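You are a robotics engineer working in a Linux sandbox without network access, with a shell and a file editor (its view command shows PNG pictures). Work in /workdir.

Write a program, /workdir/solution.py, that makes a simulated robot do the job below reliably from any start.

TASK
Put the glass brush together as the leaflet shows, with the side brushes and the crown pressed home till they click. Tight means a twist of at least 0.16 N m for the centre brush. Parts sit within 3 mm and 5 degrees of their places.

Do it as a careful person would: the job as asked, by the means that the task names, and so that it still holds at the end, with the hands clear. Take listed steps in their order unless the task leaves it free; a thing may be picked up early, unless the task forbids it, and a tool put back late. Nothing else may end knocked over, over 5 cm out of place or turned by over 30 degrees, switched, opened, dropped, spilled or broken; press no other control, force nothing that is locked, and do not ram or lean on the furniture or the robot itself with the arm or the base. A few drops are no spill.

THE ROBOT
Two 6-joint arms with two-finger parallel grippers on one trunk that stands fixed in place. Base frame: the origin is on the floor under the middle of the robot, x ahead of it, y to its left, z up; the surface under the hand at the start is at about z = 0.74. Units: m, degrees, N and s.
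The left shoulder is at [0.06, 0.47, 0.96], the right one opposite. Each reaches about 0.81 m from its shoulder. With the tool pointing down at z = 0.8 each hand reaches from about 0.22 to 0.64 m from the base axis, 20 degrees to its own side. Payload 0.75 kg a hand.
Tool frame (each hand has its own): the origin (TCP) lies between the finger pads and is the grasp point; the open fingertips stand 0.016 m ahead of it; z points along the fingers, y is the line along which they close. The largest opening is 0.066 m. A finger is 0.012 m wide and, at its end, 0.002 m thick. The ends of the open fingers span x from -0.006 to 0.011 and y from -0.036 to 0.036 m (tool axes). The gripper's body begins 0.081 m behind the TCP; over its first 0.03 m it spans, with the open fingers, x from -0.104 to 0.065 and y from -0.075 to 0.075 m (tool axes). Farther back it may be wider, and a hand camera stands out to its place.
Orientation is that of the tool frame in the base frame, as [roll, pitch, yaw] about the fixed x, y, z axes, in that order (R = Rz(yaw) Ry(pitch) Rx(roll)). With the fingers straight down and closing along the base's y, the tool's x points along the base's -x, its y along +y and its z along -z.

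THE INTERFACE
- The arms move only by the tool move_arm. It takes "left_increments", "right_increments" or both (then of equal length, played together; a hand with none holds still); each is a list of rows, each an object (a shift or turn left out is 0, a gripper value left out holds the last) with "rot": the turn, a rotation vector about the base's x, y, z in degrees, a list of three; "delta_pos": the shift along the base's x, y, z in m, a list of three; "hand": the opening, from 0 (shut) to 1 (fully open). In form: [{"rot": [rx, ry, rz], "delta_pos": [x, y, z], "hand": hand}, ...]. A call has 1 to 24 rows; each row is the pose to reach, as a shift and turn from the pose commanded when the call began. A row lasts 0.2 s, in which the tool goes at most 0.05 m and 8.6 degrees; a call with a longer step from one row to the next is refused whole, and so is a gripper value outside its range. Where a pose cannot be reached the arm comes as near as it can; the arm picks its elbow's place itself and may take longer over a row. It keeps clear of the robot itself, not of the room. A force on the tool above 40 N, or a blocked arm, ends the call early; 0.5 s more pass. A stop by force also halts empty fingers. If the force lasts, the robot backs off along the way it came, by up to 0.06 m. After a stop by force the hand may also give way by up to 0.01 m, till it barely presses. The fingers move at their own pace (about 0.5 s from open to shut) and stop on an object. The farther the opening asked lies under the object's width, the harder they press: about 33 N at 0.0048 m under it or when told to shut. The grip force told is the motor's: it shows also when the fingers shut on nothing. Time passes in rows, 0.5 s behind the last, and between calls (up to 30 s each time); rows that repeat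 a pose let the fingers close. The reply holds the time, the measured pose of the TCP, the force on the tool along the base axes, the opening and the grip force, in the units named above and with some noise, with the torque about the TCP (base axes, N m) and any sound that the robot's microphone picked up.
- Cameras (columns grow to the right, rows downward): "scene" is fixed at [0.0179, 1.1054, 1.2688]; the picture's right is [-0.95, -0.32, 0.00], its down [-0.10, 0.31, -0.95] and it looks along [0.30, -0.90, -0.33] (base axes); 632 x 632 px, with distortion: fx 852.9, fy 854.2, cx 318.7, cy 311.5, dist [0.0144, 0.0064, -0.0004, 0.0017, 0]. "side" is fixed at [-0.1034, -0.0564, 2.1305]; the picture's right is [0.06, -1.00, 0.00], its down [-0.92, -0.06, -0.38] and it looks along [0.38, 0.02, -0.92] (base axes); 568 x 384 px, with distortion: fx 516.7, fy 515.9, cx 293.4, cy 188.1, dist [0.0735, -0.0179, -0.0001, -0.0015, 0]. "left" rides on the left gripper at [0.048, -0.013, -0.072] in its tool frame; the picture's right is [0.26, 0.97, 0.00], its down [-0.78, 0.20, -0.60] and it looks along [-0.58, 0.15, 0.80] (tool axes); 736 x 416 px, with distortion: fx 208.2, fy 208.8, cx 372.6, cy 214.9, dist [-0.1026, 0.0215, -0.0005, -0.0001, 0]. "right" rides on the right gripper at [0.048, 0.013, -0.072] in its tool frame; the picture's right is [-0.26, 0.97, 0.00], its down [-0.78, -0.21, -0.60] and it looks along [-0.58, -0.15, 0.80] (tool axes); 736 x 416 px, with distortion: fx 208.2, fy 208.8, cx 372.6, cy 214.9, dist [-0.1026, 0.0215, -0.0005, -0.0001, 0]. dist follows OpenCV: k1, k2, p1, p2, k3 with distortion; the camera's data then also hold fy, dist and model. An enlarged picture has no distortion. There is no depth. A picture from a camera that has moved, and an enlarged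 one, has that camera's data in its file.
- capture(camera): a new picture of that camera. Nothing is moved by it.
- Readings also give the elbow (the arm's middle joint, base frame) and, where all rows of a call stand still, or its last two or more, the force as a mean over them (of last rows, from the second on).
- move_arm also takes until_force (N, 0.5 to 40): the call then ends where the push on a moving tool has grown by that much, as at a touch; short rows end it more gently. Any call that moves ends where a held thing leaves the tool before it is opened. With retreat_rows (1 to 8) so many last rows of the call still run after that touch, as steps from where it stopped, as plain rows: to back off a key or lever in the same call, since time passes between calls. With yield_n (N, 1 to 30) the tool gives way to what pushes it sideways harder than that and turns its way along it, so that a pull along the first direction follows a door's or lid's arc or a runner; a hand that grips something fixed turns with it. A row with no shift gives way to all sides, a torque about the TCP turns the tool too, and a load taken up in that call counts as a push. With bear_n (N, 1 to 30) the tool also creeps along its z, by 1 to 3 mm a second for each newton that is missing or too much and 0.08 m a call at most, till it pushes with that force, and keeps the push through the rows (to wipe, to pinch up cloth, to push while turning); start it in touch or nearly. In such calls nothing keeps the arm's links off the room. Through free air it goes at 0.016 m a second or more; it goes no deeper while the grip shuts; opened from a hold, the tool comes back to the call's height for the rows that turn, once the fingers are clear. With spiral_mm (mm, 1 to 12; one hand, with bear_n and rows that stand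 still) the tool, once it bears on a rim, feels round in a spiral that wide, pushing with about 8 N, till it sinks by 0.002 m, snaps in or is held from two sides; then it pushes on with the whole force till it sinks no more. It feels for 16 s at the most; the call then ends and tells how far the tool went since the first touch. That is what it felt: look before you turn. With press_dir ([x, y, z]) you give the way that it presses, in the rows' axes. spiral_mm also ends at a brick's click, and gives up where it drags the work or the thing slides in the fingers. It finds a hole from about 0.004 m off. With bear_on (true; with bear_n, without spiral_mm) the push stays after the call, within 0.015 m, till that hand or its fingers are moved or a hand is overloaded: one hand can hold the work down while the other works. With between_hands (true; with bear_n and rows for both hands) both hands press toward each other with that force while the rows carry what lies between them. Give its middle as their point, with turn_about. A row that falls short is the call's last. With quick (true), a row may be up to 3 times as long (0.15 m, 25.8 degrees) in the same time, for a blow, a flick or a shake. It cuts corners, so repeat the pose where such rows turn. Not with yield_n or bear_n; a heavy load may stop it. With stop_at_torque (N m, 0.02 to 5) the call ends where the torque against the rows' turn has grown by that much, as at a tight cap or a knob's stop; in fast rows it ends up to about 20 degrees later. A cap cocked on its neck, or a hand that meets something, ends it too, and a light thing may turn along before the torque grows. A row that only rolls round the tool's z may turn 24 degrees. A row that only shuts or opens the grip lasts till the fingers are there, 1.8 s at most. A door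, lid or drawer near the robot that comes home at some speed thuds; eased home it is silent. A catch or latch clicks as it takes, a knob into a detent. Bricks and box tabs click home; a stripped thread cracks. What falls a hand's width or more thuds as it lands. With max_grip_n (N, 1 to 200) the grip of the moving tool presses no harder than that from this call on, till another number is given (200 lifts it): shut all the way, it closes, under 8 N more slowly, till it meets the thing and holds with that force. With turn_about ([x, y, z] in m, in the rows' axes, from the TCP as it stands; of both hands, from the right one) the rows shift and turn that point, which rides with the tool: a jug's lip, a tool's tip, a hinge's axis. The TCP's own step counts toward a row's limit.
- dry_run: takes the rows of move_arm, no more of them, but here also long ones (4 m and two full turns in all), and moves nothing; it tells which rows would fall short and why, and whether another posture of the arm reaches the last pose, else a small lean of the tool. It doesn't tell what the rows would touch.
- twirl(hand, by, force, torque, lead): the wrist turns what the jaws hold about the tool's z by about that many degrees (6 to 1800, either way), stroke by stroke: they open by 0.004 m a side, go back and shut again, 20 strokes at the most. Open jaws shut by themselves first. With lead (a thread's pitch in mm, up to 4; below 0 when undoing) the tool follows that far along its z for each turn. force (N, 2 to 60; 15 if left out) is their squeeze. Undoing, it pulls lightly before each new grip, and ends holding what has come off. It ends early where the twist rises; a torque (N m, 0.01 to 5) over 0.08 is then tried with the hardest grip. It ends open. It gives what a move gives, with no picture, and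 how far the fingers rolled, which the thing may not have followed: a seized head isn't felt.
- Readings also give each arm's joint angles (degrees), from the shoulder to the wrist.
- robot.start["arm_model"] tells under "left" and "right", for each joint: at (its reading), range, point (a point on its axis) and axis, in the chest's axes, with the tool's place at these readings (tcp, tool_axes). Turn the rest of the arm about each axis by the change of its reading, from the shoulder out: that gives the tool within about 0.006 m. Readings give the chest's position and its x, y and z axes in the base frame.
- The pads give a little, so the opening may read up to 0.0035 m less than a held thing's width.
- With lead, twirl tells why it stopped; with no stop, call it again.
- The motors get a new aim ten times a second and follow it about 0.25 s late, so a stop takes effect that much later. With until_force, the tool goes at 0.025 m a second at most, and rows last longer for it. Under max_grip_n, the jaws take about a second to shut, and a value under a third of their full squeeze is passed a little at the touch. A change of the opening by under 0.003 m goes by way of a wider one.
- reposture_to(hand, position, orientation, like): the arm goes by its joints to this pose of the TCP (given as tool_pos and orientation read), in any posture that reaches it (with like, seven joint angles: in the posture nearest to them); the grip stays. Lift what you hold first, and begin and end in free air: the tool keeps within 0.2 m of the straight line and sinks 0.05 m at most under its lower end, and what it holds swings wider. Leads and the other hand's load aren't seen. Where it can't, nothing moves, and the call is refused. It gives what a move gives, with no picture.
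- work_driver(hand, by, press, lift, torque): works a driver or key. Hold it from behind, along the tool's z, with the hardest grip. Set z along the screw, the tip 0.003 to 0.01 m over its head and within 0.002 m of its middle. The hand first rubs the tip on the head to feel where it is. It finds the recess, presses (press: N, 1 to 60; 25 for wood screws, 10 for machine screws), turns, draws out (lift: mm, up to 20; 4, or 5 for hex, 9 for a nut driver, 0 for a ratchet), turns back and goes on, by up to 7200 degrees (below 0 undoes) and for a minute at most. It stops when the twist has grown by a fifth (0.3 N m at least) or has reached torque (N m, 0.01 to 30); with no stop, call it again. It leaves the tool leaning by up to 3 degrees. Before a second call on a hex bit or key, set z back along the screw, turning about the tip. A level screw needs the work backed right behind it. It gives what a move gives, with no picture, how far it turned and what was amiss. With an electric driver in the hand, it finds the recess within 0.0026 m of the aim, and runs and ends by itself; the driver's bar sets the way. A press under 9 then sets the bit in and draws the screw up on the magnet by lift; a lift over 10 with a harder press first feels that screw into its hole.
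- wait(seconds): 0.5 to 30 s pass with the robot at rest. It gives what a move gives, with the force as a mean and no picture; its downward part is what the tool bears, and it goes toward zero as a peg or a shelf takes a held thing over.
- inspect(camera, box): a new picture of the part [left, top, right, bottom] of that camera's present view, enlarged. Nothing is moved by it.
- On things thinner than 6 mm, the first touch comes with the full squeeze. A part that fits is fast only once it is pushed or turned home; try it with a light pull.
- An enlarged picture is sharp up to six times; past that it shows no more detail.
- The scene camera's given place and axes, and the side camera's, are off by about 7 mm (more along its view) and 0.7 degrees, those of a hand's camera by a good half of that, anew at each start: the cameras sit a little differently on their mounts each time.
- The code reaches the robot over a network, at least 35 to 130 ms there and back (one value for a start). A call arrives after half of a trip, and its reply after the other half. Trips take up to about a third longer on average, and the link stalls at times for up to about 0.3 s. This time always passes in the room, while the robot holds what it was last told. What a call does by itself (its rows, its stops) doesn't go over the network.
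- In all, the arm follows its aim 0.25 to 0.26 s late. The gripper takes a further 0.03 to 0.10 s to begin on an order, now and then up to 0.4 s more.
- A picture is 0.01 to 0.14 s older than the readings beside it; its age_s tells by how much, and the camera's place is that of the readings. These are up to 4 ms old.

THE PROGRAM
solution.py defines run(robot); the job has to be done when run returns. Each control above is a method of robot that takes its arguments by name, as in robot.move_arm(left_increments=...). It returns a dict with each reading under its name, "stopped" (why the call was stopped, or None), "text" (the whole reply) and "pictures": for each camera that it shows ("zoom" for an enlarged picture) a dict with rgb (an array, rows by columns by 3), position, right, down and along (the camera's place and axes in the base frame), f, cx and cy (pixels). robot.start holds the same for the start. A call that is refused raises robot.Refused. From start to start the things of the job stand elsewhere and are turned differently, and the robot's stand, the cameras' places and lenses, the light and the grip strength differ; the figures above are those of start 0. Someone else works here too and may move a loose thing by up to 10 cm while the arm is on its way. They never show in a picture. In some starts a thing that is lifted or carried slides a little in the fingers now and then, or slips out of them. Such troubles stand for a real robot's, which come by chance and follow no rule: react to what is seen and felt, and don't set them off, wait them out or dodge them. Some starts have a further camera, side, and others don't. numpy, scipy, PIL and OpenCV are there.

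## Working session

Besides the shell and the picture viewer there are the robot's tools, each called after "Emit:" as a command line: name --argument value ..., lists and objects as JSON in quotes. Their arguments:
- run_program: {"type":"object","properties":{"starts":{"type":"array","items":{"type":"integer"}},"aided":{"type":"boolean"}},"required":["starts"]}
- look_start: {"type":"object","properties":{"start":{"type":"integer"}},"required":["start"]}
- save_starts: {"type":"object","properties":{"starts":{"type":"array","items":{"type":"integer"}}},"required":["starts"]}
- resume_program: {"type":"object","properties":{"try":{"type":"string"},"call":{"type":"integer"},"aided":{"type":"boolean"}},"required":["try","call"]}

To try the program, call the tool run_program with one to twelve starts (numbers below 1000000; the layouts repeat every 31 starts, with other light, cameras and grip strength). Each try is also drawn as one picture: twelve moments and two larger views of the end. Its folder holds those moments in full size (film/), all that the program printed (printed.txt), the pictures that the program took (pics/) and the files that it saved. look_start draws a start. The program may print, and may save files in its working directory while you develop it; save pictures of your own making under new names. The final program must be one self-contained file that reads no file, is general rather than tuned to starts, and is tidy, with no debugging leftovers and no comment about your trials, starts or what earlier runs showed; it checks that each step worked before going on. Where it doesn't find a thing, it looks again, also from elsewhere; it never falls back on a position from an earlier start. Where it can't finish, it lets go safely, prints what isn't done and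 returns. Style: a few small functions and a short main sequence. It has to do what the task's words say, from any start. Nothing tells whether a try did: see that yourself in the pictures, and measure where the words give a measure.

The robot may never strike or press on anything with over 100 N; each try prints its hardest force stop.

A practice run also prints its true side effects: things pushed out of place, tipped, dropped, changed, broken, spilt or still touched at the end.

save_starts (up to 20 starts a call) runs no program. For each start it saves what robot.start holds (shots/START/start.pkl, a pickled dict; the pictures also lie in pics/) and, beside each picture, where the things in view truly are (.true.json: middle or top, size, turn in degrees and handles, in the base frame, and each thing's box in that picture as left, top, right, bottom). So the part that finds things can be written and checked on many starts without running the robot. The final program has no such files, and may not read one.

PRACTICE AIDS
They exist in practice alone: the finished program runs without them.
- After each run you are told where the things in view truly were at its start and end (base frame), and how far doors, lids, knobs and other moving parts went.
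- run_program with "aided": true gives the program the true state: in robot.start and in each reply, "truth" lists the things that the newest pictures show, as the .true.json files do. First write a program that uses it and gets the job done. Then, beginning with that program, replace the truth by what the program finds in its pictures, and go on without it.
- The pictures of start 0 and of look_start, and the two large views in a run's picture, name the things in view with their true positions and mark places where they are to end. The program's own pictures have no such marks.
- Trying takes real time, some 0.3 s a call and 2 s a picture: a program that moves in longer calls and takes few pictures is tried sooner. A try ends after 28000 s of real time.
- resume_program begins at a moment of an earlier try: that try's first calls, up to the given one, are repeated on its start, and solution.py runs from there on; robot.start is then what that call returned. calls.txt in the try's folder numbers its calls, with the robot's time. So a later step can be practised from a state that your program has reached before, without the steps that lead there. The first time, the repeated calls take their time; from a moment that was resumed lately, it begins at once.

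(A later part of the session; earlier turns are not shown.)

Emit:
run_program --starts '[19,20,4,17]' --aided true

```text
start 19: the program ran to its end; ended at 1762 s after 646 calls; force stops 0; side effects: none; picture: runs/031_start19/film.png
truly, at the start (base frame, m): brush base middle [0.362, -0.155, 0.763], turned -106.0 degrees; guide ring middle [0.457, -0.529, 0.752], turned -19.0 degrees; centre brush middle [0.565, -0.267, 0.767], turned -20.0 degrees; crown brush middle [0.316, -0.422, 0.767], turned -81.0 degrees; side brush middle [0.517, -0.106, 0.763], turned 12.0 degrees; side brush middle [0.363, 0.203, 0.819], turned 66.0 degrees; side brush middle [0.393, 0.119, 0.771], turned -38.0 degrees; side brush middle [0.574, 0.028, 0.763], turned -49.0 degrees; side brush board middle [0.402, 0.079, 0.753], turned -91.0 degrees; centre brush board middle [0.368, -0.454, 0.752], turned -81.0 degrees; glass brush leaflet middle [0.701, -0.2, 0.873], turned -100.0 degrees
truly, at the end (base frame, m): brush base middle [0.362, -0.156, 0.763], turned -107.0 degrees; guide ring middle [0.362, -0.155, 0.908], turned 163.0 degrees; centre brush middle [0.362, -0.156, 0.857], turned 64.0 degrees; crown brush middle [0.362, -0.156, 0.951], turned 68.0 degrees; side brush middle [0.39, -0.207, 0.843], turned 128.0 degrees; side brush middle [0.413, -0.128, 0.843], turned 113.0 degrees; side brush middle [0.311, -0.183, 0.843], turned 179.0 degrees; side brush middle [0.335, -0.105, 0.843], turned 138.0 degrees; centre brush board middle [0.368, -0.454, 0.752], turned -81.0 degrees
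mounted 7 cpu 167 | 339 the right arm was stopped: stopped in row 9 (right hand): the held thing left the tool; the commanded pose is now the measured one. 446 the centre brush is not where it was seen.

start 20: the program ran to its end; ended at 1462 s after 554 calls; force stops 0; side effects: none; picture: runs/031_start20/film.png
truly, at the start (base frame, m): brush base middle [0.452, -0.023, 0.763], turned -92.0 degrees; guide ring middle [0.415, -0.388, 0.754], turned 123.0 degrees; centre brush middle [0.574, -0.172, 0.827], turned 144.0 degrees; crown brush middle [0.408, -0.135, 0.757], turned 169.0 degrees; side brush middle [0.409, 0.134, 0.819], turned -72.0 degrees; side brush middle [0.466, 0.227, 0.771], turned -75.0 degrees; side brush middle [0.58, 0.171, 0.819], turned -86.0 degrees; side brush middle [0.474, 0.37, 0.819], turned -2.0 degrees; side brush board middle [0.435, 0.24, 0.753], turned -90.0 degrees; centre brush board middle [0.435, -0.29, 0.752], turned -90.0 degrees
truly, at the end (base frame, m): brush base middle [0.452, -0.023, 0.763], turned -93.0 degrees; guide ring middle [0.452, -0.022, 0.908], turned -93.0 degrees; centre brush middle [0.452, -0.023, 0.857], turned 145.0 degrees; crown brush middle [0.452, -0.023, 0.951], turned 166.0 degrees; side brush middle [0.491, -0.065, 0.843], turned -35.0 degrees; side brush middle [0.409, -0.062, 0.843], turned -69.0 degrees; side brush middle [0.495, 0.016, 0.843], turned -140.0 degrees; side brush middle [0.413, 0.02, 0.843], turned -37.0 degrees; centre brush board middle [0.435, -0.29, 0.752], turned -90.0 degrees; side brush board middle [0.436, 0.24, 0.753], turned -90.0 degrees
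mounted 7 cpu 99 |

start 4: the program ran to its end; ended at 1336 s after 492 calls; force stops 0; side effects: none; picture: runs/031_start4/film.png
truly, at the start (base frame, m): brush base middle [0.355, -0.11, 0.763], turned -90.0 degrees; guide ring middle [0.337, -0.521, 0.754], turned -80.0 degrees; centre brush middle [0.446, -0.25, 0.827], turned 24.0 degrees; crown brush middle [0.244, -0.411, 0.767], turned -51.0 degrees; side brush middle [0.32, 0.267, 0.819], turned -34.0 degrees; side brush middle [0.579, 0.161, 0.763], turned -177.0 degrees; side brush middle [0.466, 0.051, 0.819], turned 162.0 degrees; side brush middle [0.353, 0.027, 0.819], turned -136.0 degrees; side brush board middle [0.335, 0.14, 0.753], turned -90.0 degrees; centre brush board middle [0.303, -0.41, 0.752], turned -69.0 degrees; glass brush leaflet middle [0.654, -0.073, 0.873], turned -103.0 degrees
truly, at the end (base frame, m): brush base middle [0.355, -0.111, 0.763], turned -90.0 degrees; guide ring middle [0.355, -0.11, 0.908], turned 180.0 degrees; centre brush middle [0.355, -0.111, 0.857], turned 27.0 degrees; crown brush middle [0.355, -0.111, 0.951], turned -127.0 degrees; side brush middle [0.315, -0.069, 0.843], turned 58.0 degrees; side brush middle [0.397, -0.07, 0.843], turned 16.0 degrees; side brush middle [0.314, -0.151, 0.843], turned 115.0 degrees; side brush middle [0.396, -0.152, 0.843], turned -38.0 degrees; centre brush board middle [0.303, -0.41, 0.752], turned -69.0 degrees
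mounted 7 cpu 108 |

start 17: the program ran to its end; ended at 1489 s after 567 calls; force stops 0; side effects: none; picture: runs/031_start17/film.png
truly, at the start (base frame, m): brush base middle [0.496, 0.028, 0.763], turned -6.0 degrees; guide ring middle [0.523, -0.276, 0.753], turned -179.0 degrees; centre brush middle [0.559, -0.158, 0.827], turned 96.0 degrees; crown brush middle [0.444, -0.451, 0.757], turned 5.0 degrees; side brush middle [0.441, 0.367, 0.819], turned 124.0 degrees; side brush middle [0.566, 0.23, 0.819], turned 91.0 degrees; side brush middle [0.458, 0.257, 0.771], turned -126.0 degrees; side brush middle [0.529, 0.346, 0.819], turned 101.0 degrees; side brush board middle [0.435, 0.24, 0.753], turned -90.0 degrees; centre brush board middle [0.419, -0.29, 0.752], turned -84.0 degrees; glass brush leaflet middle [0.755, 0.036, 0.873], turned -74.0 degrees
truly, at the end (base frame, m): brush base middle [0.511, 0.033, 0.763], turned -18.0 degrees; guide ring middle [0.511, 0.033, 0.908], turned 163.0 degrees; centre brush middle [0.511, 0.033, 0.857], turned 115.0 degrees; crown brush middle [0.511, 0.033, 0.951], turned 124.0 degrees; side brush middle [0.563, 0.059, 0.843], turned 150.0 degrees; side brush middle [0.485, 0.084, 0.843], turned 52.0 degrees; side brush middle [0.538, -0.019, 0.843], turned 9.0 degrees; side brush middle [0.46, 0.006, 0.843], turned 158.0 degrees; centre brush board middle [0.419, -0.29, 0.752], turned -84.0 degrees; side brush board middle [0.435, 0.24, 0.753], turned -90.0 degrees
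mounted 7 cpu 105 |
```

```bash
cd /workdir && grep -vE "^ *[0-9]+ c[0-9]+ v[0-9]+ +(miss|tighten)" runs/031_start19/lines.txt | cut -c1-220 | head -120
```

```text
 199 c50 v0 calib [0.4 0.7 0.7 0.3 0.3 0.5] max [0.8 1.6 1.4 0.7 0.8 1.4] last [0.  0.5] x 1.4
 278 c68 v8  find base 8 [ 361.8 -153.4  760.6] up1.00 s0.80 1058
 278 c68 v8  find centre 8 [ 563.  -272.3  766.5] up-0.19 s0.38 455
 278 c68 v8  find centre 8 [ 544.7 -237.1  800. ] up0.75 s0.27 252
 278 c68 v8  find centre 8 [ 558.3 -287.2  767. ] up0.02 s0.25 290
 278 c68 v8  find centre 8 [ 587.7 -261.2  771.6] up-0.07 s0.16 197
 278 c68 v8  find crown 8 [ 317.8 -421.5  767.7] up1.00 s0.42 115
 278 c68 v8  find red br 8 [ 516.2 -102.7  764.1] up-0.02 s0.61 567
 278 c68 v8  find red br 8 [573.8  32.8 763. ] up0.02 s0.63 478
 278 c68 v8  find blue b 8 [391.3 121.5 770.6] up0.01 s0.56 520
 278 c68 v8  find blue b 8 [360.9 205.8 818.1] up1.00 s0.51 324
 278 c68 v8  find guide  8 [ 459.2 -527.   753.5] up0.99 s0.82 885
 320 c71 v8  find centre 2 [ 565.1 -264.5  766.9] up0.00 s0.59 375
 320 c71 v10 take centre brush right 100 False
 333 c74 v10  see centre 1 mid [ 0.4  1.5 -0.1] rot [ 0.  -0.1 -0. ] s0.61 n252
 337 c76 v11   grip t337 [2.1 0.3 0.3] F [-0.7  0.5 -0.1] w52.2 
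 339 c77 v11 Trouble: the right arm was stopped: stopped in row 9 (right hand): the held thing left the tool; the commanded pose is now the measured one.
 412 c96 v19  find base 8 [ 362.2 -153.4  760.2] up1.00 s0.85 1067
 412 c96 v19  find centre 8 [ 576.9 -265.4  784.7] up-0.07 s0.20 232
 412 c96 v19  find centre 8 [ 549.5 -260.6  765. ] up0.33 s0.35 381
 412 c96 v19  find centre 8 [ 533.7 -225.3  790.1] up0.56 s0.29 294
 412 c96 v19  find centre 8 [ 552.6 -296.4  757. ] up-0.16 s0.22 222
 412 c96 v19  find centre 8 [ 528.  -263.   802.3] up0.84 s0.22 205
 412 c96 v19  find crown 8 [ 317.7 -424.4  760.3] up-0.39 s0.45 140
 412 c96 v19  find crown 8 [ 317.8 -424.3  760.3] up-0.39 s0.44 140
 412 c96 v19  find red br 8 [ 517.2 -103.1  763. ] up-0.02 s0.63 672
 412 c96 v19  find red br 8 [574.4  31.5 761.8] up0.01 s0.65 630
 412 c96 v19  find blue b 8 [391.2 122.1 770.7] up0.01 s0.61 487
 412 c96 v19  find blue b 8 [360.3 206.6 819. ] up1.00 s0.67 416
 412 c96 v19  find guide  8 [ 459.1 -526.4  753.7] up0.99 s0.77 863
 446 c99 v19  find centre 2 [ 547.7 -268.8  764.3] up-0.15 s0.32 194
 446 c99 v21  find centre 2 [ 550.2 -258.8  765.4] up-0.19 s0.36 204
 446 c99 v21  find centre 2 [ 564.6 -287.7  767.8] up-0.02 s0.27 122
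 446 c99 v21  find centre 2 [ 566.8 -230.   767.3] up0.12 s0.23 122
 446 c99 v21  find centre 2 [ 521.  -233.7  778.8] up0.31 s0.38 158
 446 c99 v21 Trouble: the centre brush is not where it was seen.
 519 c115 v29  find base 8 [ 361.9 -153.6  759.5] up1.00 s0.84 1142
 519 c115 v29  find crown 8 [ 318.7 -425.   759.1] up1.00 s0.45 150
 519 c115 v29  find red br 8 [ 517.3 -103.   761.7] up-0.01 s0.64 607
 519 c115 v29  find red br 8 [574.2  32.  762.2] up0.01 s0.62 590
 519 c115 v29  find blue b 8 [391.  122.1 770.4] up0.00 s0.63 492
 519 c115 v29  find blue b 8 [361.2 207.8 817.9] up1.00 s0.50 225
 519 c115 v29  find guide  8 [ 459.1 -527.1  752.4] up0.99 s0.80 941
 519 c115 v29  find centre 8 [ 548.9 -259.5  765.8] up0.00 s0.46 505
 546 c119 v29  find centre 2 [ 549.  -259.7  766.8] up-0.00 s0.63 368
 546 c119 v31 take centre brush right 90 False
 558 c122 v31  see centre 1 mid [-0.7 -1.1  0.1] rot [ 0.  0. -0.] s0.59 n256
 565 c126 v32   grip t565 [ 0.3 -0.8 -1.3] F [ 6.2  2.  -0.1] w52.8 
 567 c127 v32 pass 40
 593 c133 v32  see centre 2 mid [-1.7  0.6  0.5] rot [ 0. -0. -0.] s0.56 n593
 605 c136 v34  see centre 1 mid [-0.6  2.1  1.9] rot [0.  0.2 0. ] s0.60 n226
 609 c138 v35   grip t609 [-0.4  0.5  0.4] F [-0.2  0.6  0.6] w28.8 
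 651 c151 v35  see centre 2 mid [ 1.2 -1.8  0.8] rot [-0.4 -0.2  0. ] s0.62 n555
 651 c151 v37  see base 2 mid [1.  0.6 0. ] rot [ 0.2 -0.1  0.1] s0.80 n687
 668 c162 v37   dip t668 [ 2.3  0.2 -0.2] F [-0.7  2.3  1.7] w28.8 
 675 c166 v37   dip t675 [ 1.3 -0.3 -0.4] F [  5.  -13.6   5.3] w28.6 
 690 c177 v37   dip t690 [-0.2  0.3  3. ] F [-4.4  8.   0.3] w28.6 
 723 c187 v37  see centre 2 mid [ 0.2 -1.5  0.6] rot [0.3 0.7 0. ] s0.58 n529
 723 c187 v39  see base 2 mid [-0.4 -0.5  0.3] rot [-0.2  0.  -0.1] s0.82 n709
 728 c189 v39   dip t728 [-0.6 -0.3 -6.6] F [-0.1 -1.7 -0.2] w28.8 
 729 c190 v39   down t729 [ 0.2 -0.  -0.2] F [-2.2  5.9  0.2] w28.8 
 767 c201 v39  see base 2 mid [-0.1  0.5 -0.2] rot [ 0.   0.1 -0. ] s0.81 n608
 767 c201 v41  see centre 2 mid [ 0.   0.2 -0.2] rot [ 0.  0. -0.] s0.63 n599
 767 c201 v41   above seat -0.2
 767 c201 v41 strokes right 0 19
 779 c205 v41  see base 1 mid [-0.6  0.   0.7] rot [0.1 0.  0. ] s0.82 n425
 783 c208 v42   grip err [0.7 0.4 0.3]
 790 c209 v42   stroke 130 left 4.5 M 0.11 F [5.9 5.5 5.5] None
 800 c213 v42  see base 1 mid [ 0.2 -0.4 -0. ] rot [0.1 0.  0. ] s0.79 n429
 807 c218 v43   grip err [-1.2 -1.4 -0.1]
 813 c219 v43   stroke 259 left 4.0 M 0.02 F [4.5 3.9 0. ] None
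 823 c223 v43  see base 1 mid [ 0.   0.2 -0. ] rot [-0.  -0.  -0.1] s0.81 n441
 828 c226 v44   grip err [0.4 0.7 0.2]
 835 c227 v44   stroke 389 left 3.4 M 0.01 F [ 2.7  1.7 -0.3] None
 845 c231 v44  see base 1 mid [-0.1 -0.1  0.1] rot [0. 0. 0.] s0.76 n453
 848 c233 v45   grip err [-0.  -0.4 -0.3]
 854 c234 v45   stroke 518 left 2.9 M 0.14 F [8.4 9.1 4.8] None
 864 c238 v45  see base 1 mid [ 0.1 -0.  -0.2] rot [-0.  -0.1 -0. ] s0.78 n440
 868 c241 v46   grip err [0.4 0.3 0.1]
 876 c242 v46   stroke 648 left 2.3 M -0.01 F [ 0.3 -1.3  0.3] None
 885 c246 v46  see base 1 mid [0.2 0.  0. ] rot [ 0.   0.1 -0. ] s0.80 n449
 888 c248 v47   grip err [-0.4 -0.4 -0.1]
 895 c249 v47   stroke 778 left 1.8 M 0.09 F [ 1.8  3.4 -0.1] None
 905 c253 v47  see base 1 mid [-0.2 -0.1  0.2] rot [-0.  0.  0.] s0.80 n440
 912 c258 v48   grip err [0.2 0.2 0.3]
 919 c259 v48   stroke 907 left 1.3 M 0.12 F [8.4 7.4 5.1] None
 929 c263 v48  see base 1 mid [ 0.1 -0.   0. ] rot [ 0. -0. -0.] s0.78 n444
 934 c266 v49   grip err [ 0.1  0.  -0.3]
 939 c267 v49   stroke 1037 left 0.7 M 0.10 F [ 6.   4.  17.6] False
 949 c271 v49  see base 1 mid [-0.1  0.1 -0.1] rot [-0.  0.  0.] s0.80 n444
 952 c273 v50   grip err [ 0.2  0.1 -0.3]
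 955 c274 v50   stroke 1087 left 0.2 M -0.32 F [3.9 4.4 3.5] stopped in row 8 (ri
 961 c277 v50  see base 1 mid [-0.2  0.5  0.2] rot [-0.1 -0.4 -0. ] s0.81 n468
 968 c282 v51   grip err [ 0.1 -1.3 -1.2]
 992 c291 v51  see base 2 mid [ 0.3  0.  -0.8] rot [-0.   0.4 -0.1] s0.74 n606
 992 c291 v53  see centre 2 mid [-0.1  0.3 -0.3] rot [0.  0.1 0. ] s0.57 n587
 992 c291 v53   above seat -0.3
 992 c291 v53 The centre brush is mounted.
1002 c293 v53  find crown 2 [ 317.6 -420.1  766.3] up1.00 s0.74 152
1002 c293 v55 take crown right 5 True
1012 c296 v55  see crown 1 mid [ 0.9  0.1 -0.8] rot [0. 0. 0.] s0.65 n65
1019 c300 v56   grip t1019 [0.  0.  0.1] F [-2.5  0.2  3.8] w30.4 
1058 c310 v56  see crown 2 mid [-0.8 -0.4  0.1] rot [-1.8  1.4 -0. ] s0.59 n124
1058 c310 v58  see base 2 mid [-0.9 -0.1 -0.5] rot [-0.  -0.2  0. ] s0.65 n961
1065 c313 v58   dip t1065 [ 0.5  0.5 -6.9] F [ 1.6  1.3 -1.1] w30.4 
1066 c314 v58   down t1066 [0.6 0.7 0.7] F [5.4 6.5 6. ] w30.4 heard: snap
1092 c323 v58  see base 2 mid [-0.   0.1 -0.1] rot [-0.   0.1  0.1] s0.66 n667
1092 c323 v60  see crown 2 mid [-0.  -0.   0.8] rot [ 0.8 -0.2  0. ] s0.75 n206
1092 c323 v60   above seat 0.8
1092 c323 v60 The crown is mounted.
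1123 c330 v60  find red br 2 [ 516.3 -102.6  763.4] up0.00 s0.67 317
1123 c330 v62 take red brush right 50 True
1131 c332 v62  see red br 1 mid [0.4 0.2 0. ] rot [ 0.  -0.1 -0. ] s0.62 n120
1137 c336 v63   grip t1137 [-0.4  1.8 -0.6] F [-1.4  1.   0. ] w16.6 
1169 c344 v63  see red br 2 mid [0.2 0.5 0.4] rot [0.3 0.7 0. ] s0.64 n387
1169 c344 v65  see base 2 mid [-0.6 -0.4  1.1] rot [ 0.1 -0.  -0.1] s0.55 n1357
1177 c348 v65   dip t1177 [-0.6  0.5 -4.6] F [-0.3 -0.9  0. ] w16.6 
1179 c349 v65   down t1179 [0.1 0.4 1.6] F [ 7.1  1.4 -0.1] w16.6 
1180 c350 v65   press t1180 [0.1 0.4 1.5] F [-7.  -2.3  0.3] w16.6 
1181 c351 v65   press t1181 [0.1 0.3 1.4] F [-1.3 -0.6  3.9] w16.6 
```

View /workdir/runs/031_start19/film.png

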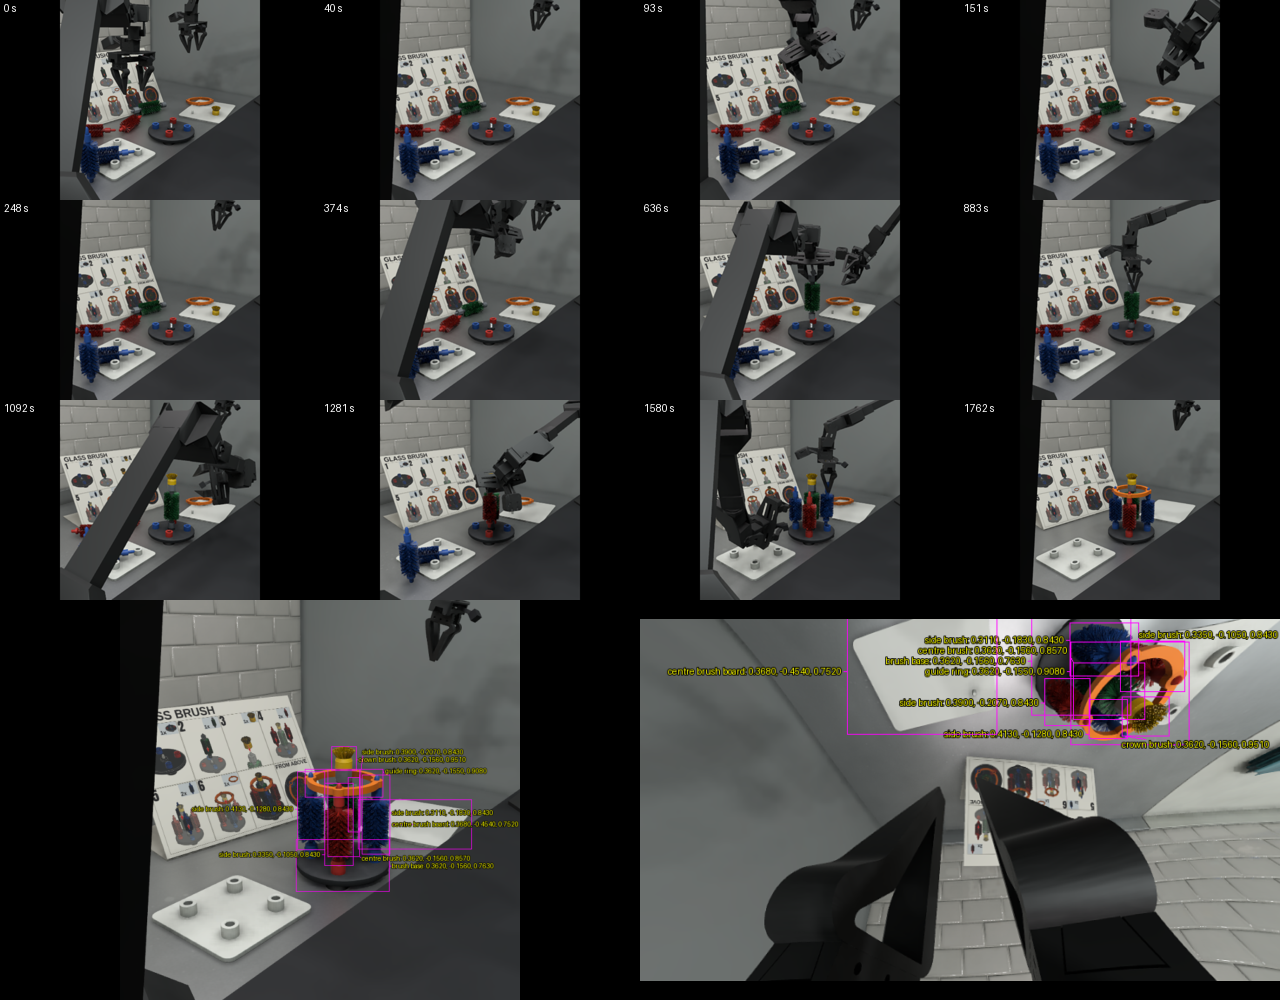

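```bash
cd /workdir && for s in 19 20 4 17; do echo == $s; grep -E "stroke|tighten|above seat|Trouble" runs/031_start$s/lines.txt | cut -c1-170 | head -40; done
```

```text
== 19
 339 c77 v11 Trouble: the right arm was stopped: stopped in row 9 (right hand): the held thing left the tool; the commanded pose is now the measured one.
 446 c99 v21 Trouble: the centre brush is not where it was seen.
 767 c201 v41   above seat -0.2
 767 c201 v41 strokes right 0 19
 790 c209 v42   stroke 130 left 4.5 M 0.11 F [5.9 5.5 5.5] None
 813 c219 v43   stroke 259 left 4.0 M 0.02 F [4.5 3.9 0. ] None
 835 c227 v44   stroke 389 left 3.4 M 0.01 F [ 2.7  1.7 -0.3] None
 854 c234 v45   stroke 518 left 2.9 M 0.14 F [8.4 9.1 4.8] None
 876 c242 v46   stroke 648 left 2.3 M -0.01 F [ 0.3 -1.3  0.3] None
 895 c249 v47   stroke 778 left 1.8 M 0.09 F [ 1.8  3.4 -0.1] None
 919 c259 v48   stroke 907 left 1.3 M 0.12 F [8.4 7.4 5.1] None
 939 c267 v49   stroke 1037 left 0.7 M 0.10 F [ 6.   4.  17.6] False
 955 c274 v50   stroke 1087 left 0.2 M -0.32 F [3.9 4.4 3.5] stopped in row 8 (ri
 969 c283 v51    tighten M 0.30 F [ -7.9 -10.    5.2] [ 0.1 -0.2  0.2  0.1 -0.2  1.6] w28.6
 971 c284 v51    tighten M 0.53 F [6.1 4.4 1.9] [ 0.  -0.2  0.2  0.2 -0.2  2.2] w28.6
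 992 c291 v53   above seat -0.3
1092 c323 v60   above seat 0.8
1204 c360 v67   above seat 0.4
1341 c405 v74   above seat 0.3
1432 c432 v81   above seat 0.2
1619 c492 v91   above seat 0.1
1746 c525 v98   above seat 0.1
== 20
 400 c101 v15   above seat -0.4
 400 c101 v15 strokes right 20 14
 439 c113 v16   stroke 94 left 4.3 M 0.11 F [ 2.6  2.3 -0.7] None
 461 c122 v17   stroke 187 left 3.9 M 0.07 F [ -8.1 -10.8  -4.9] None
 480 c130 v18   stroke 281 left 3.6 M 0.05 F [ 0.4  0.7 -0.2] None
 500 c139 v19   stroke 374 left 3.2 M 0.04 F [-5.  -6.5 -0.1] None
 517 c145 v20   stroke 468 left 2.8 M 0.03 F [12.8 18.4  6.9] None
 533 c151 v21   stroke 562 left 2.4 M 0.03 F [0.2 2.2 0. ] None
 555 c160 v22   stroke 655 left 2.0 M 0.08 F [-5.8 -7.5 -4.1] None
 572 c166 v23   stroke 749 left 1.6 M 0.07 F [ 0.4  0.9 -1. ] None
 588 c172 v24   stroke 842 left 1.2 M 0.07 F [6.5 9.9 1.8] None
 606 c179 v25   stroke 936 left 0.8 M 0.08 F [-10.9 -16.1   6.6] False
 626 c188 v26   stroke 1030 left 0.4 M -0.04 F [-13.9 -19.1   5.2] False
 642 c195 v27   stroke 1102 left 0.0 M -0.28 F [ 8.9 12.9  7.7] stopped in row 12 (r
 653 c202 v28    tighten M 0.20 F [ 0.1 -1.9  5.1] [ 0.2 -0.1  0.3 -0.5 -0.4  1.6] w28.6
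 655 c203 v28    tighten M 0.46 F [6.5 5.1 4.9] [ 0.2 -0.2  0.4 -0.5 -0.6  2.4] w28.6
 675 c210 v30   above seat -0.4
 784 c247 v37   above seat 0.7
 911 c284 v44   above seat 0.4
1023 c319 v51   above seat 0.3
1142 c356 v58   above seat 0.3
1322 c417 v68   above seat 0.4
1446 c457 v75   above seat 0.1
== 4
 392 c98 v15   above seat -0.9
 392 c98 v15 strokes right 0 19
 426 c108 v16   stroke 130 left 3.8 M 0.01 F [4.  5.1 0.1] None
 449 c117 v17   stroke 259 left 3.3 M 0.06 F [10.  15.4  5.1] None
 469 c125 v18   stroke 389 left 2.7 M 0.05 F [-0.1 -0.4 -1.1] None
 488 c132 v19   stroke 518 left 2.2 M 0.01 F [ 9.6 13.1  5.2] None
 511 c142 v20   stroke 648 left 1.7 M 0.09 F [ 4.1  5.3 -0.2] None
 531 c150 v21   stroke 778 left 1.1 M 0.07 F [-0.5  1.2 -0.2] None
 552 c159 v22   stroke 907 left 0.6 M 0.07 F [-0.2  0.1  6.2] False
 575 c168 v23   stroke 1037 left 0.0 M 0.02 F [ 6.6  7.4 13.7] False
 593 c176 v24   stroke 1102 left 0.0 M -0.29 F [-0.8 -1.6 -0.2] stopped in row 10 (r
 609 c185 v25    tighten M 0.43 F [-7.2 -8.2  7.1] [ 0.   0.   0.   0.1 -0.2  1.8] w28.5
 630 c192 v27   above seat 0.1
 720 c223 v34   above seat 0.8
 851 c264 v41   above seat 0.5
 956 c296 v48   above seat 0.3
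1102 c340 v55   above seat 0.1
1216 c371 v62   above seat 0.3
1322 c401 v69   above seat 0.2
== 17
 408 c109 v15   above seat -0.1
 408 c109 v15 strokes left 30 14
 432 c119 v16   stroke 94 left 4.6 M 0.09 F [ 6.3 -3.   0.2] None
 453 c127 v17   stroke 187 left 4.2 M 0.10 F [-1.5  2.8 -0.3] None
 475 c136 v18   stroke 281 left 3.8 M 0.15 F [ 16.3 -13.    4.7] None
 495 c145 v19   stroke 374 left 3.5 M 0.11 F [ 7.9 -6.1  2.7] None
 517 c154 v20   stroke 468 left 3.1 M 0.14 F [-0.5  0.9  0. ] None
 539 c163 v21   stroke 562 left 2.7 M 0.04 F [-8.1  9.5 -0.1] None
 557 c170 v22   stroke 655 left 2.3 M 0.11 F [-0.4 -0.2 -0.1] None
 578 c179 v23   stroke 749 left 1.9 M 0.11 F [-13.7  11.6  -2.1] None
 595 c185 v24   stroke 842 left 1.5 M 0.09 F [15.4 -9.7  5. ] None
 610 c191 v25   stroke 936 left 1.1 M 0.09 F [-8.6  8.5  0. ] None
 631 c199 v26   stroke 1030 left 0.7 M 0.14 F [-18.   15.1   6. ] False
 648 c207 v27   stroke 1102 left 0.3 M -0.11 F [11.  -8.1  7.6] stopped in row 11 (l
 658 c213 v28    tighten M 0.18 F [-7.1  5.6 11.4] [-0.1  0.1 -0.2 -0.4  0.3  1.1] w28.5
 659 c214 v28    tighten M 0.15 F [-17.7  15.9   5.7] [-0.1 -0.   0.2 -0.2 -0.   0.9] w28.5
 660 c215 v28    tighten M 0.12 F [-14.3  13.    9.1] [-0.2  0.   0.  -0.2  0.1  1. ] w28.5
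 662 c216 v28    tighten M 0.19 F [-16.5  16.5   7.4] [-0.1 -0.1  0.2 -0.3 -0.   1. ] w28.5
 663 c217 v28    tighten M 0.20 F [-4.8  4.4 10.5] [-0.2  0.1 -0.1  0.1  0.2  0.5] w28.5
 665 c218 v28    tighten M 0.30 F [-11.9  11.7   7.3] [-0.1  0.  -0.  -0.5  0.3  1.6] w28.5
 666 c219 v28    tighten M 0.39 F [-15.2  14.7   7.2] [-0.1  0.1 -0.2 -0.4  0.5  2. ] w28.5
 685 c225 v30   above seat -0.3
 807 c261 v37   above seat 0.5
 931 c300 v44   above seat 0.7
1059 c339 v51   above seat 0.5
1245 c400 v61   above seat 0.4
1347 c431 v68   above seat 0.1
1477 c470 v75   above seat 0.4
```

Emit:
run_program --starts '[75,47,49,52,50,45,99,39,74,72,34,40]' --aided true

```text
start 75: the program ran to its end; ended at 1681 s after 631 calls; force stops 0; side effects: none; picture: runs/032_start75/film.png
truly, at the start (base frame, m): brush base middle [0.405, -0.06, 0.763], turned -90.0 degrees; guide ring middle [0.455, -0.412, 0.754], turned -170.0 degrees; centre brush middle [0.545, -0.287, 0.827], turned -9.0 degrees; crown brush middle [0.317, -0.196, 0.759], turned -129.0 degrees; side brush middle [0.471, 0.151, 0.819], turned -94.0 degrees; side brush middle [0.47, 0.066, 0.819], turned 76.0 degrees; side brush middle [0.491, 0.243, 0.819], turned 167.0 degrees; side brush middle [0.392, 0.278, 0.771], turned 166.0 degrees; side brush board middle [0.375, 0.206, 0.753], turned -93.0 degrees; centre brush board middle [0.385, -0.34, 0.752], turned -90.0 degrees; glass brush leaflet middle [0.687, 0.008, 0.873], turned -99.0 degrees
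truly, at the end (base frame, m): brush base middle [0.404, -0.061, 0.763], turned -94.0 degrees; guide ring middle [0.405, -0.06, 0.908], turned -94.0 degrees; centre brush middle [0.404, -0.061, 0.857], turned -33.0 degrees; crown brush middle [0.404, -0.061, 0.951], turned 24.0 degrees; side brush middle [0.366, -0.017, 0.843], turned -113.0 degrees; side brush middle [0.448, -0.023, 0.843], turned 56.0 degrees; side brush middle [0.361, -0.099, 0.843], turned -135.0 degrees; side brush middle [0.442, -0.104, 0.843], turned 97.0 degrees; centre brush board middle [0.382, -0.337, 0.752], turned -89.0 degrees; side brush board middle [0.374, 0.206, 0.753], turned -93.0 degrees
mounted 7 cpu 136 | 1057 the red brush is not on its seat.

start 47: the program ran to its end; ended at 1430 s after 513 calls; force stops 0; side effects: none; picture: runs/032_start47/film.png
truly, at the start (base frame, m): brush base middle [0.451, -0.037, 0.763], turned -159.0 degrees; guide ring middle [0.361, -0.479, 0.753], turned 28.0 degrees; centre brush middle [0.419, -0.274, 0.835], turned -94.0 degrees; crown brush middle [0.382, -0.187, 0.759], turned -70.0 degrees; side brush middle [0.352, 0.139, 0.829], turned -86.0 degrees; side brush middle [0.508, 0.212, 0.819], turned -147.0 degrees; side brush middle [0.396, 0.21, 0.771], turned 21.0 degrees; side brush middle [0.391, 0.316, 0.819], turned 94.0 degrees; side brush board middle [0.396, 0.19, 0.753], turned -86.0 degrees; centre brush board middle [0.369, -0.351, 0.752], turned -94.0 degrees; glass brush leaflet middle [0.687, -0.046, 0.873], turned -90.0 degrees
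truly, at the end (base frame, m): brush base middle [0.446, -0.035, 0.763], turned -158.0 degrees; guide ring middle [0.447, -0.034, 0.908], turned -158.0 degrees; centre brush middle [0.446, -0.035, 0.857], turned -27.0 degrees; crown brush middle [0.446, -0.035, 0.951], turned 3.0 degrees; side brush middle [0.424, -0.088, 0.843], turned -61.0 degrees; side brush middle [0.393, -0.012, 0.843], turned -146.0 degrees; side brush middle [0.5, -0.058, 0.843], turned 95.0 degrees; side brush middle [0.469, 0.018, 0.843], turned -53.0 degrees; centre brush board middle [0.368, -0.352, 0.752], turned -94.0 degrees; side brush board middle [0.396, 0.189, 0.753], turned -86.0 degrees
mounted 7 cpu 129 |

start 49: the program ran to its end; ended at 1443 s after 545 calls; force stops 0; side effects: none; picture: runs/032_start49/film.png
truly, at the start (base frame, m): brush base middle [0.46, -0.013, 0.763], turned -133.0 degrees; guide ring middle [0.516, -0.357, 0.754], turned 94.0 degrees; centre brush middle [0.383, -0.321, 0.835], turned 137.0 degrees; crown brush middle [0.6, -0.225, 0.759], turned 86.0 degrees; side brush middle [0.545, 0.182, 0.819], turned 52.0 degrees; side brush middle [0.474, 0.353, 0.819], turned -101.0 degrees; side brush middle [0.55, 0.346, 0.819], turned 129.0 degrees; side brush middle [0.548, 0.266, 0.819], turned -58.0 degrees; centre brush board middle [0.431, -0.295, 0.752], turned -88.0 degrees; side brush board middle [0.435, 0.24, 0.753], turned -90.0 degrees; glass brush leaflet middle [0.758, -0.058, 0.873], turned -88.0 degrees
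truly, at the end (base frame, m): brush base middle [0.46, -0.01, 0.763], turned -134.0 degrees; guide ring middle [0.46, -0.01, 0.908], turned 136.0 degrees; centre brush middle [0.46, -0.01, 0.857], turned 72.0 degrees; crown brush middle [0.46, -0.01, 0.951], turned 99.0 degrees; side brush middle [0.461, -0.068, 0.843], turned -8.0 degrees; side brush middle [0.518, -0.01, 0.843], turned 116.0 degrees; side brush middle [0.402, -0.011, 0.843], turned 93.0 degrees; side brush middle [0.459, 0.048, 0.843], turned -129.0 degrees; centre brush board middle [0.43, -0.295, 0.752], turned -88.0 degrees; side brush board middle [0.435, 0.24, 0.753], turned -90.0 degrees
mounted 7 cpu 104 |

start 52: the program ran to its end; ended at 1890 s after 679 calls; force stops 0; side effects: none; picture: runs/032_start52/film.png
truly, at the start (base frame, m): brush base middle [0.48, -0.028, 0.763], turned -160.0 degrees; guide ring middle [0.46, -0.394, 0.752], turned 26.0 degrees; centre brush middle [0.454, -0.232, 0.835], turned -57.0 degrees; crown brush middle [0.573, -0.258, 0.759], turned -121.0 degrees; side brush middle [0.437, 0.216, 0.771], turned 155.0 degrees; side brush middle [0.356, 0.167, 0.771], turned -158.0 degrees; side brush middle [0.531, 0.215, 0.819], turned -21.0 degrees; side brush middle [0.383, 0.384, 0.819], turned 148.0 degrees; side brush board middle [0.434, 0.243, 0.753], turned -93.0 degrees; centre brush board middle [0.398, -0.29, 0.752], turned -88.0 degrees
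truly, at the end (base frame, m): brush base middle [0.481, -0.027, 0.763], turned -161.0 degrees; guide ring middle [0.481, -0.027, 0.908], turned 19.0 degrees; centre brush middle [0.481, -0.027, 0.857], turned -116.0 degrees; crown brush middle [0.481, -0.027, 0.951], turned -104.0 degrees; side brush middle [0.455, -0.079, 0.843], turned -141.0 degrees; side brush middle [0.533, -0.052, 0.843], turned 74.0 degrees; side brush middle [0.429, -0.001, 0.843], turned -22.0 degrees; side brush middle [0.506, 0.025, 0.843], turned -158.0 degrees; centre brush board middle [0.398, -0.29, 0.752], turned -88.0 degrees; side brush board middle [0.434, 0.243, 0.753], turned -93.0 degrees
mounted 7 cpu 172 | 723 the crown has moved. 1114 the red brush is not where it was seen.

start 50: the program ran to its end; ended at 1708 s after 632 calls; force stops 0; side effects: none; picture: runs/032_start50/film.png
truly, at the start (base frame, m): brush base middle [0.362, -0.155, 0.763], turned -106.0 degrees; guide ring middle [0.457, -0.529, 0.752], turned -19.0 degrees; centre brush middle [0.565, -0.267, 0.767], turned -20.0 degrees; crown brush middle [0.316, -0.422, 0.767], turned -81.0 degrees; side brush middle [0.517, -0.106, 0.763], turned 12.0 degrees; side brush middle [0.363, 0.203, 0.819], turned 66.0 degrees; side brush middle [0.393, 0.119, 0.771], turned -38.0 degrees; side brush middle [0.574, 0.028, 0.763], turned -49.0 degrees; side brush board middle [0.402, 0.079, 0.753], turned -91.0 degrees; centre brush board middle [0.368, -0.454, 0.752], turned -81.0 degrees; glass brush leaflet middle [0.701, -0.2, 0.873], turned -100.0 degrees
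truly, at the end (base frame, m): brush base middle [0.363, -0.157, 0.763], turned -108.0 degrees; guide ring middle [0.363, -0.157, 0.908], turned 162.0 degrees; centre brush middle [0.363, -0.157, 0.857], turned 45.0 degrees; crown brush middle [0.363, -0.157, 0.951], turned -47.0 degrees; side brush middle [0.337, -0.106, 0.843], turned -23.0 degrees; side brush middle [0.415, -0.131, 0.843], turned 112.0 degrees; side brush middle [0.312, -0.184, 0.843], turned -70.0 degrees; side brush middle [0.39, -0.209, 0.843], turned 63.0 degrees; centre brush board middle [0.368, -0.454, 0.752], turned -81.0 degrees
mounted 7 cpu 138 | 331 the right arm was stopped: stopped in row 9 (right hand): the held thing left the tool; the commanded pose is now the measured one. 1012 the right arm was stopped: stopped in row 9 (right hand): the held thing left the tool; the commanded pose is now the measured one.

start 45: the program ran to its end; ended at 1535 s after 541 calls; force stops 0; side effects: none; picture: runs/032_start45/film.png
truly, at the start (base frame, m): brush base middle [0.426, -0.053, 0.763], turned -83.0 degrees; guide ring middle [0.435, -0.452, 0.752], turned 45.0 degrees; centre brush middle [0.395, -0.245, 0.835], turned -173.0 degrees; crown brush middle [0.281, -0.158, 0.759], turned -154.0 degrees; side brush middle [0.415, 0.323, 0.819], turned 72.0 degrees; side brush middle [0.52, 0.151, 0.819], turned -149.0 degrees; side brush middle [0.413, 0.107, 0.771], turned 65.0 degrees; side brush middle [0.499, 0.278, 0.819], turned -93.0 degrees; side brush board middle [0.385, 0.19, 0.753], turned -90.0 degrees; centre brush board middle [0.372, -0.346, 0.752], turned -91.0 degrees; glass brush leaflet middle [0.703, -0.174, 0.873], turned -77.0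 degrees
truly, at the end (base frame, m): brush base middle [0.424, -0.052, 0.763], turned -85.0 degrees; guide ring middle [0.425, -0.052, 0.908], turned -175.0 degrees; centre brush middle [0.424, -0.052, 0.857], turned -174.0 degrees; crown brush middle [0.424, -0.052, 0.951], turned 81.0 degrees; side brush middle [0.38, -0.015, 0.843], turned 50.0 degrees; side brush middle [0.462, -0.008, 0.843], turned 176.0 degrees; side brush middle [0.387, -0.097, 0.843], turned -103.0 degrees; side brush middle [0.469, -0.09, 0.843], turned -140.0 degrees; centre brush board middle [0.372, -0.346, 0.752], turned -91.0 degrees; side brush board middle [0.386, 0.189, 0.753], turned -90.0 degrees
mounted 7 cpu 142 |

start 99: the program ran to its end; ended at 2124 s after 768 calls; force stops 0; side effects: none; picture: runs/032_start99/film.png
truly, at the start (base frame, m): brush base middle [0.446, -0.001, 0.763], turned -88.0 degrees; guide ring middle [0.517, -0.343, 0.754], turned 75.0 degrees; centre brush middle [0.553, -0.22, 0.827], turned 83.0 degrees; crown brush middle [0.601, -0.139, 0.759], turned -56.0 degrees; side brush middle [0.483, 0.387, 0.819], turned -27.0 degrees; side brush middle [0.559, 0.294, 0.819], turned 86.0 degrees; side brush middle [0.439, 0.239, 0.773], turned 34.0 degrees; side brush middle [0.366, 0.132, 0.819], turned 169.0 degrees; side brush board middle [0.422, 0.24, 0.753], turned -94.0 degrees; centre brush board middle [0.429, -0.27, 0.752], turned -91.0 degrees; glass brush leaflet middle [0.757, -0.084, 0.873], turned -95.0 degrees
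truly, at the end (base frame, m): brush base middle [0.443, 0.006, 0.763], turned -95.0 degrees; guide ring middle [0.386, -0.234, 0.754], turned -75.0 degrees; centre brush middle [0.443, 0.006, 0.857], turned 98.0 degrees; crown brush middle [0.443, 0.006, 0.951], turned -33.0 degrees; side brush middle [0.406, 0.05, 0.843], turned -65.0 degrees; side brush middle [0.711, 0.206, 0.763], turned -20.0 degrees; side brush middle [0.487, 0.043, 0.843], turned -4.0 degrees; side brush middle [0.48, -0.039, 0.843], turned -158.0 degrees; centre brush board middle [0.429, -0.269, 0.752], turned -91.0 degrees; side brush board middle [0.427, 0.243, 0.753], turned -92.0 degrees
mounted 5 cpu 167 | 1285 the blue brush has moved. 1472 no hand could get at the blue brush. 1627 no hand could get at the blue brush. 1791 no hand could get at the blue brush. 1956 no hand could get at the blue brush. 2115 no hand could get at the blue brush. 2115 Not mounted: blue brush, guide ring

start 39: the program ran to its end; ended at 1406 s after 520 calls; force stops 0; side effects: none; picture: runs/032_start39/film.png
truly, at the start (base frame, m): brush base middle [0.436, -0.113, 0.763], turned -90.0 degrees; guide ring middle [0.529, -0.457, 0.753], turned -176.0 degrees; centre brush middle [0.576, -0.311, 0.827], turned -135.0 degrees; crown brush middle [0.371, -0.305, 0.767], turned 12.0 degrees; side brush middle [0.394, 0.247, 0.819], turned 94.0 degrees; side brush middle [0.536, 0.251, 0.819], turned -34.0 degrees; side brush middle [0.486, 0.032, 0.819], turned -42.0 degrees; side brush middle [0.571, 0.138, 0.819], turned -173.0 degrees; side brush board middle [0.435, 0.14, 0.753], turned -90.0 degrees; centre brush board middle [0.424, -0.411, 0.752], turned -90.0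 degrees; glass brush leaflet middle [0.757, -0.159, 0.873], turned -81.0 degrees
truly, at the end (base frame, m): brush base middle [0.436, -0.112, 0.763], turned -91.0 degrees; guide ring middle [0.437, -0.112, 0.908], turned 0.0 degrees; centre brush middle [0.436, -0.112, 0.857], turned -118.0 degrees; crown brush middle [0.436, -0.112, 0.951], turned 31.0 degrees; side brush middle [0.477, -0.154, 0.843], turned 150.0 degrees; side brush middle [0.477, -0.072, 0.843], turned -116.0 degrees; side brush middle [0.395, -0.153, 0.843], turned -17.0 degrees; side brush middle [0.395, -0.071, 0.843], turned 171.0 degrees; centre brush board middle [0.424, -0.411, 0.752], turned -90.0 degrees
mounted 7 cpu 110 |

start 74: the program ran to its end; ended at 1538 s after 582 calls; force stops 0; side effects: none; picture: runs/032_start74/film.png
truly, at the start (base frame, m): brush base middle [0.405, -0.11, 0.763], turned -90.0 degrees; guide ring middle [0.347, -0.483, 0.754], turned -40.0 degrees; centre brush middle [0.311, -0.273, 0.835], turned 67.0 degrees; crown brush middle [0.479, -0.242, 0.759], turned 157.0 degrees; side brush middle [0.313, 0.154, 0.773], turned 26.0 degrees; side brush middle [0.306, 0.366, 0.763], turned 35.0 degrees; side brush middle [0.375, 0.02, 0.819], turned 149.0 degrees; side brush middle [0.434, 0.27, 0.763], turned -85.0 degrees; centre brush board middle [0.313, -0.378, 0.752], turned -87.0 degrees; side brush board middle [0.386, 0.141, 0.753], turned -90.0 degrees; glass brush leaflet middle [0.693, -0.1, 0.873], turned -101.0 degrees
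truly, at the end (base frame, m): brush base middle [0.402, -0.105, 0.763], turned -94.0 degrees; guide ring middle [0.402, -0.105, 0.908], turned -94.0 degrees; centre brush middle [0.402, -0.105, 0.857], turned 58.0 degrees; crown brush middle [0.402, -0.105, 0.951], turned -179.0 degrees; side brush middle [0.364, -0.062, 0.843], turned 90.0 degrees; side brush middle [0.359, -0.144, 0.843], turned -27.0 degrees; side brush middle [0.446, -0.067, 0.843], turned 173.0 degrees; side brush middle [0.441, -0.149, 0.843], turned 151.0 degrees; centre brush board middle [0.313, -0.378, 0.752], turned -87.0 degrees
mounted 7 cpu 114 |

start 72: the program ran to its end; ended at 1506 s after 545 calls; force stops 0; side effects: none; picture: runs/032_start72/film.png
truly, at the start (base frame, m): brush base middle [0.438, -0.083, 0.763], turned -114.0 degrees; guide ring middle [0.369, -0.413, 0.754], turned 51.0 degrees; centre brush middle [0.415, -0.268, 0.835], turned -93.0 degrees; crown brush middle [0.297, -0.255, 0.767], turned -9.0 degrees; side brush middle [0.518, 0.203, 0.819], turned -49.0 degrees; side brush middle [0.299, 0.122, 0.771], turned -41.0 degrees; side brush middle [0.473, 0.311, 0.819], turned 2.0 degrees; side brush middle [0.368, 0.328, 0.819], turned 87.0 degrees; side brush board middle [0.323, 0.196, 0.753], turned -91.0 degrees; centre brush board middle [0.366, -0.346, 0.752], turned -93.0 degrees; glass brush leaflet middle [0.695, -0.011, 0.873], turned -89.0 degrees
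truly, at the end (base frame, m): brush base middle [0.438, -0.083, 0.763], turned -115.0 degrees; guide ring middle [0.438, -0.083, 0.908], turned 155.0 degrees; centre brush middle [0.438, -0.083, 0.857], turned -79.0 degrees; crown brush middle [0.438, -0.083, 0.951], turned -145.0 degrees; side brush middle [0.458, -0.137, 0.843], turned -101.0 degrees; side brush middle [0.383, -0.103, 0.843], turned -126.0 degrees; side brush middle [0.492, -0.063, 0.843], turned 11.0 degrees; side brush middle [0.418, -0.028, 0.843], turned -52.0 degrees; centre brush board middle [0.366, -0.346, 0.752], turned -93.0 degrees; side brush board middle [0.325, 0.194, 0.753], turned -92.0 degrees
mounted 7 cpu 137 |

start 34: the program ran to its end; ended at 1526 s after 556 calls; force stops 0; side effects: none; picture: runs/032_start34/film.png
truly, at the start (base frame, m): brush base middle [0.405, -0.11, 0.763], turned -90.0 degrees; guide ring middle [0.337, -0.546, 0.752], turned -36.0 degrees; centre brush middle [0.413, -0.315, 0.835], turned 1.0 degrees; crown brush middle [0.462, -0.238, 0.759], turned 109.0 degrees; side brush middle [0.416, 0.244, 0.819], turned -63.0 degrees; side brush middle [0.467, 0.164, 0.771], turned -30.0 degrees; side brush middle [0.467, 0.041, 0.77], turned 158.0 degrees; side brush middle [0.354, 0.023, 0.819], turned -21.0 degrees; side brush board middle [0.385, 0.14, 0.753], turned -90.0 degrees; glass brush leaflet middle [0.677, -0.2, 0.873], turned -82.0 degrees
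truly, at the end (base frame, m): brush base middle [0.405, -0.11, 0.763], turned -90.0 degrees; guide ring middle [0.406, -0.11, 0.908], turned -90.0 degrees; centre brush middle [0.405, -0.11, 0.857], turned 12.0 degrees; crown brush middle [0.405, -0.11, 0.951], turned 129.0 degrees; side brush middle [0.364, -0.069, 0.843], turned -14.0 degrees; side brush middle [0.364, -0.151, 0.843], turned -75.0 degrees; side brush middle [0.446, -0.069, 0.843], turned 6.0 degrees; side brush middle [0.446, -0.151, 0.843], turned 48.0 degrees; centre brush board middle [0.387, -0.411, 0.752], turned -105.0 degrees
mounted 7 cpu 119 |

start 40: the program ran to its end; ended at 1558 s after 594 calls; force stops 0; side effects: none; picture: runs/032_start40/film.png
truly, at the start (base frame, m): brush base middle [0.478, 0.01, 0.763], turned -54.0 degrees; guide ring middle [0.432, -0.429, 0.753], turned -25.0 degrees; centre brush middle [0.485, -0.247, 0.835], turned -141.0 degrees; crown brush middle [0.575, -0.221, 0.759], turned -51.0 degrees; side brush middle [0.358, 0.237, 0.771], turned 128.0 degrees; side brush middle [0.578, 0.204, 0.819], turned 94.0 degrees; side brush middle [0.457, 0.38, 0.819], turned 65.0 degrees; side brush middle [0.54, 0.351, 0.819], turned -13.0 degrees; centre brush board middle [0.435, -0.29, 0.752], turned -90.0 degrees; side brush board middle [0.435, 0.24, 0.753], turned -90.0 degrees
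truly, at the end (base frame, m): brush base middle [0.48, 0.015, 0.763], turned -50.0 degrees; guide ring middle [0.48, 0.015, 0.908], turned 130.0 degrees; centre brush middle [0.48, 0.015, 0.857], turned -73.0 degrees; crown brush middle [0.48, 0.015, 0.951], turned -59.0 degrees; side brush middle [0.538, 0.009, 0.843], turned -55.0 degrees; side brush middle [0.486, 0.072, 0.843], turned 40.0 degrees; side brush middle [0.475, -0.043, 0.843], turned 5.0 degrees; side brush middle [0.422, 0.02, 0.843], turned -41.0 degrees; centre brush board middle [0.435, -0.29, 0.752], turned -90.0 degrees; side brush board middle [0.437, 0.235, 0.753], turned -90.0 degrees
mounted 7 cpu 118 | 1341 the right arm was stopped: stopped in row 10 (right hand): the held thing left the tool; the commanded pose is now the measured one.
```

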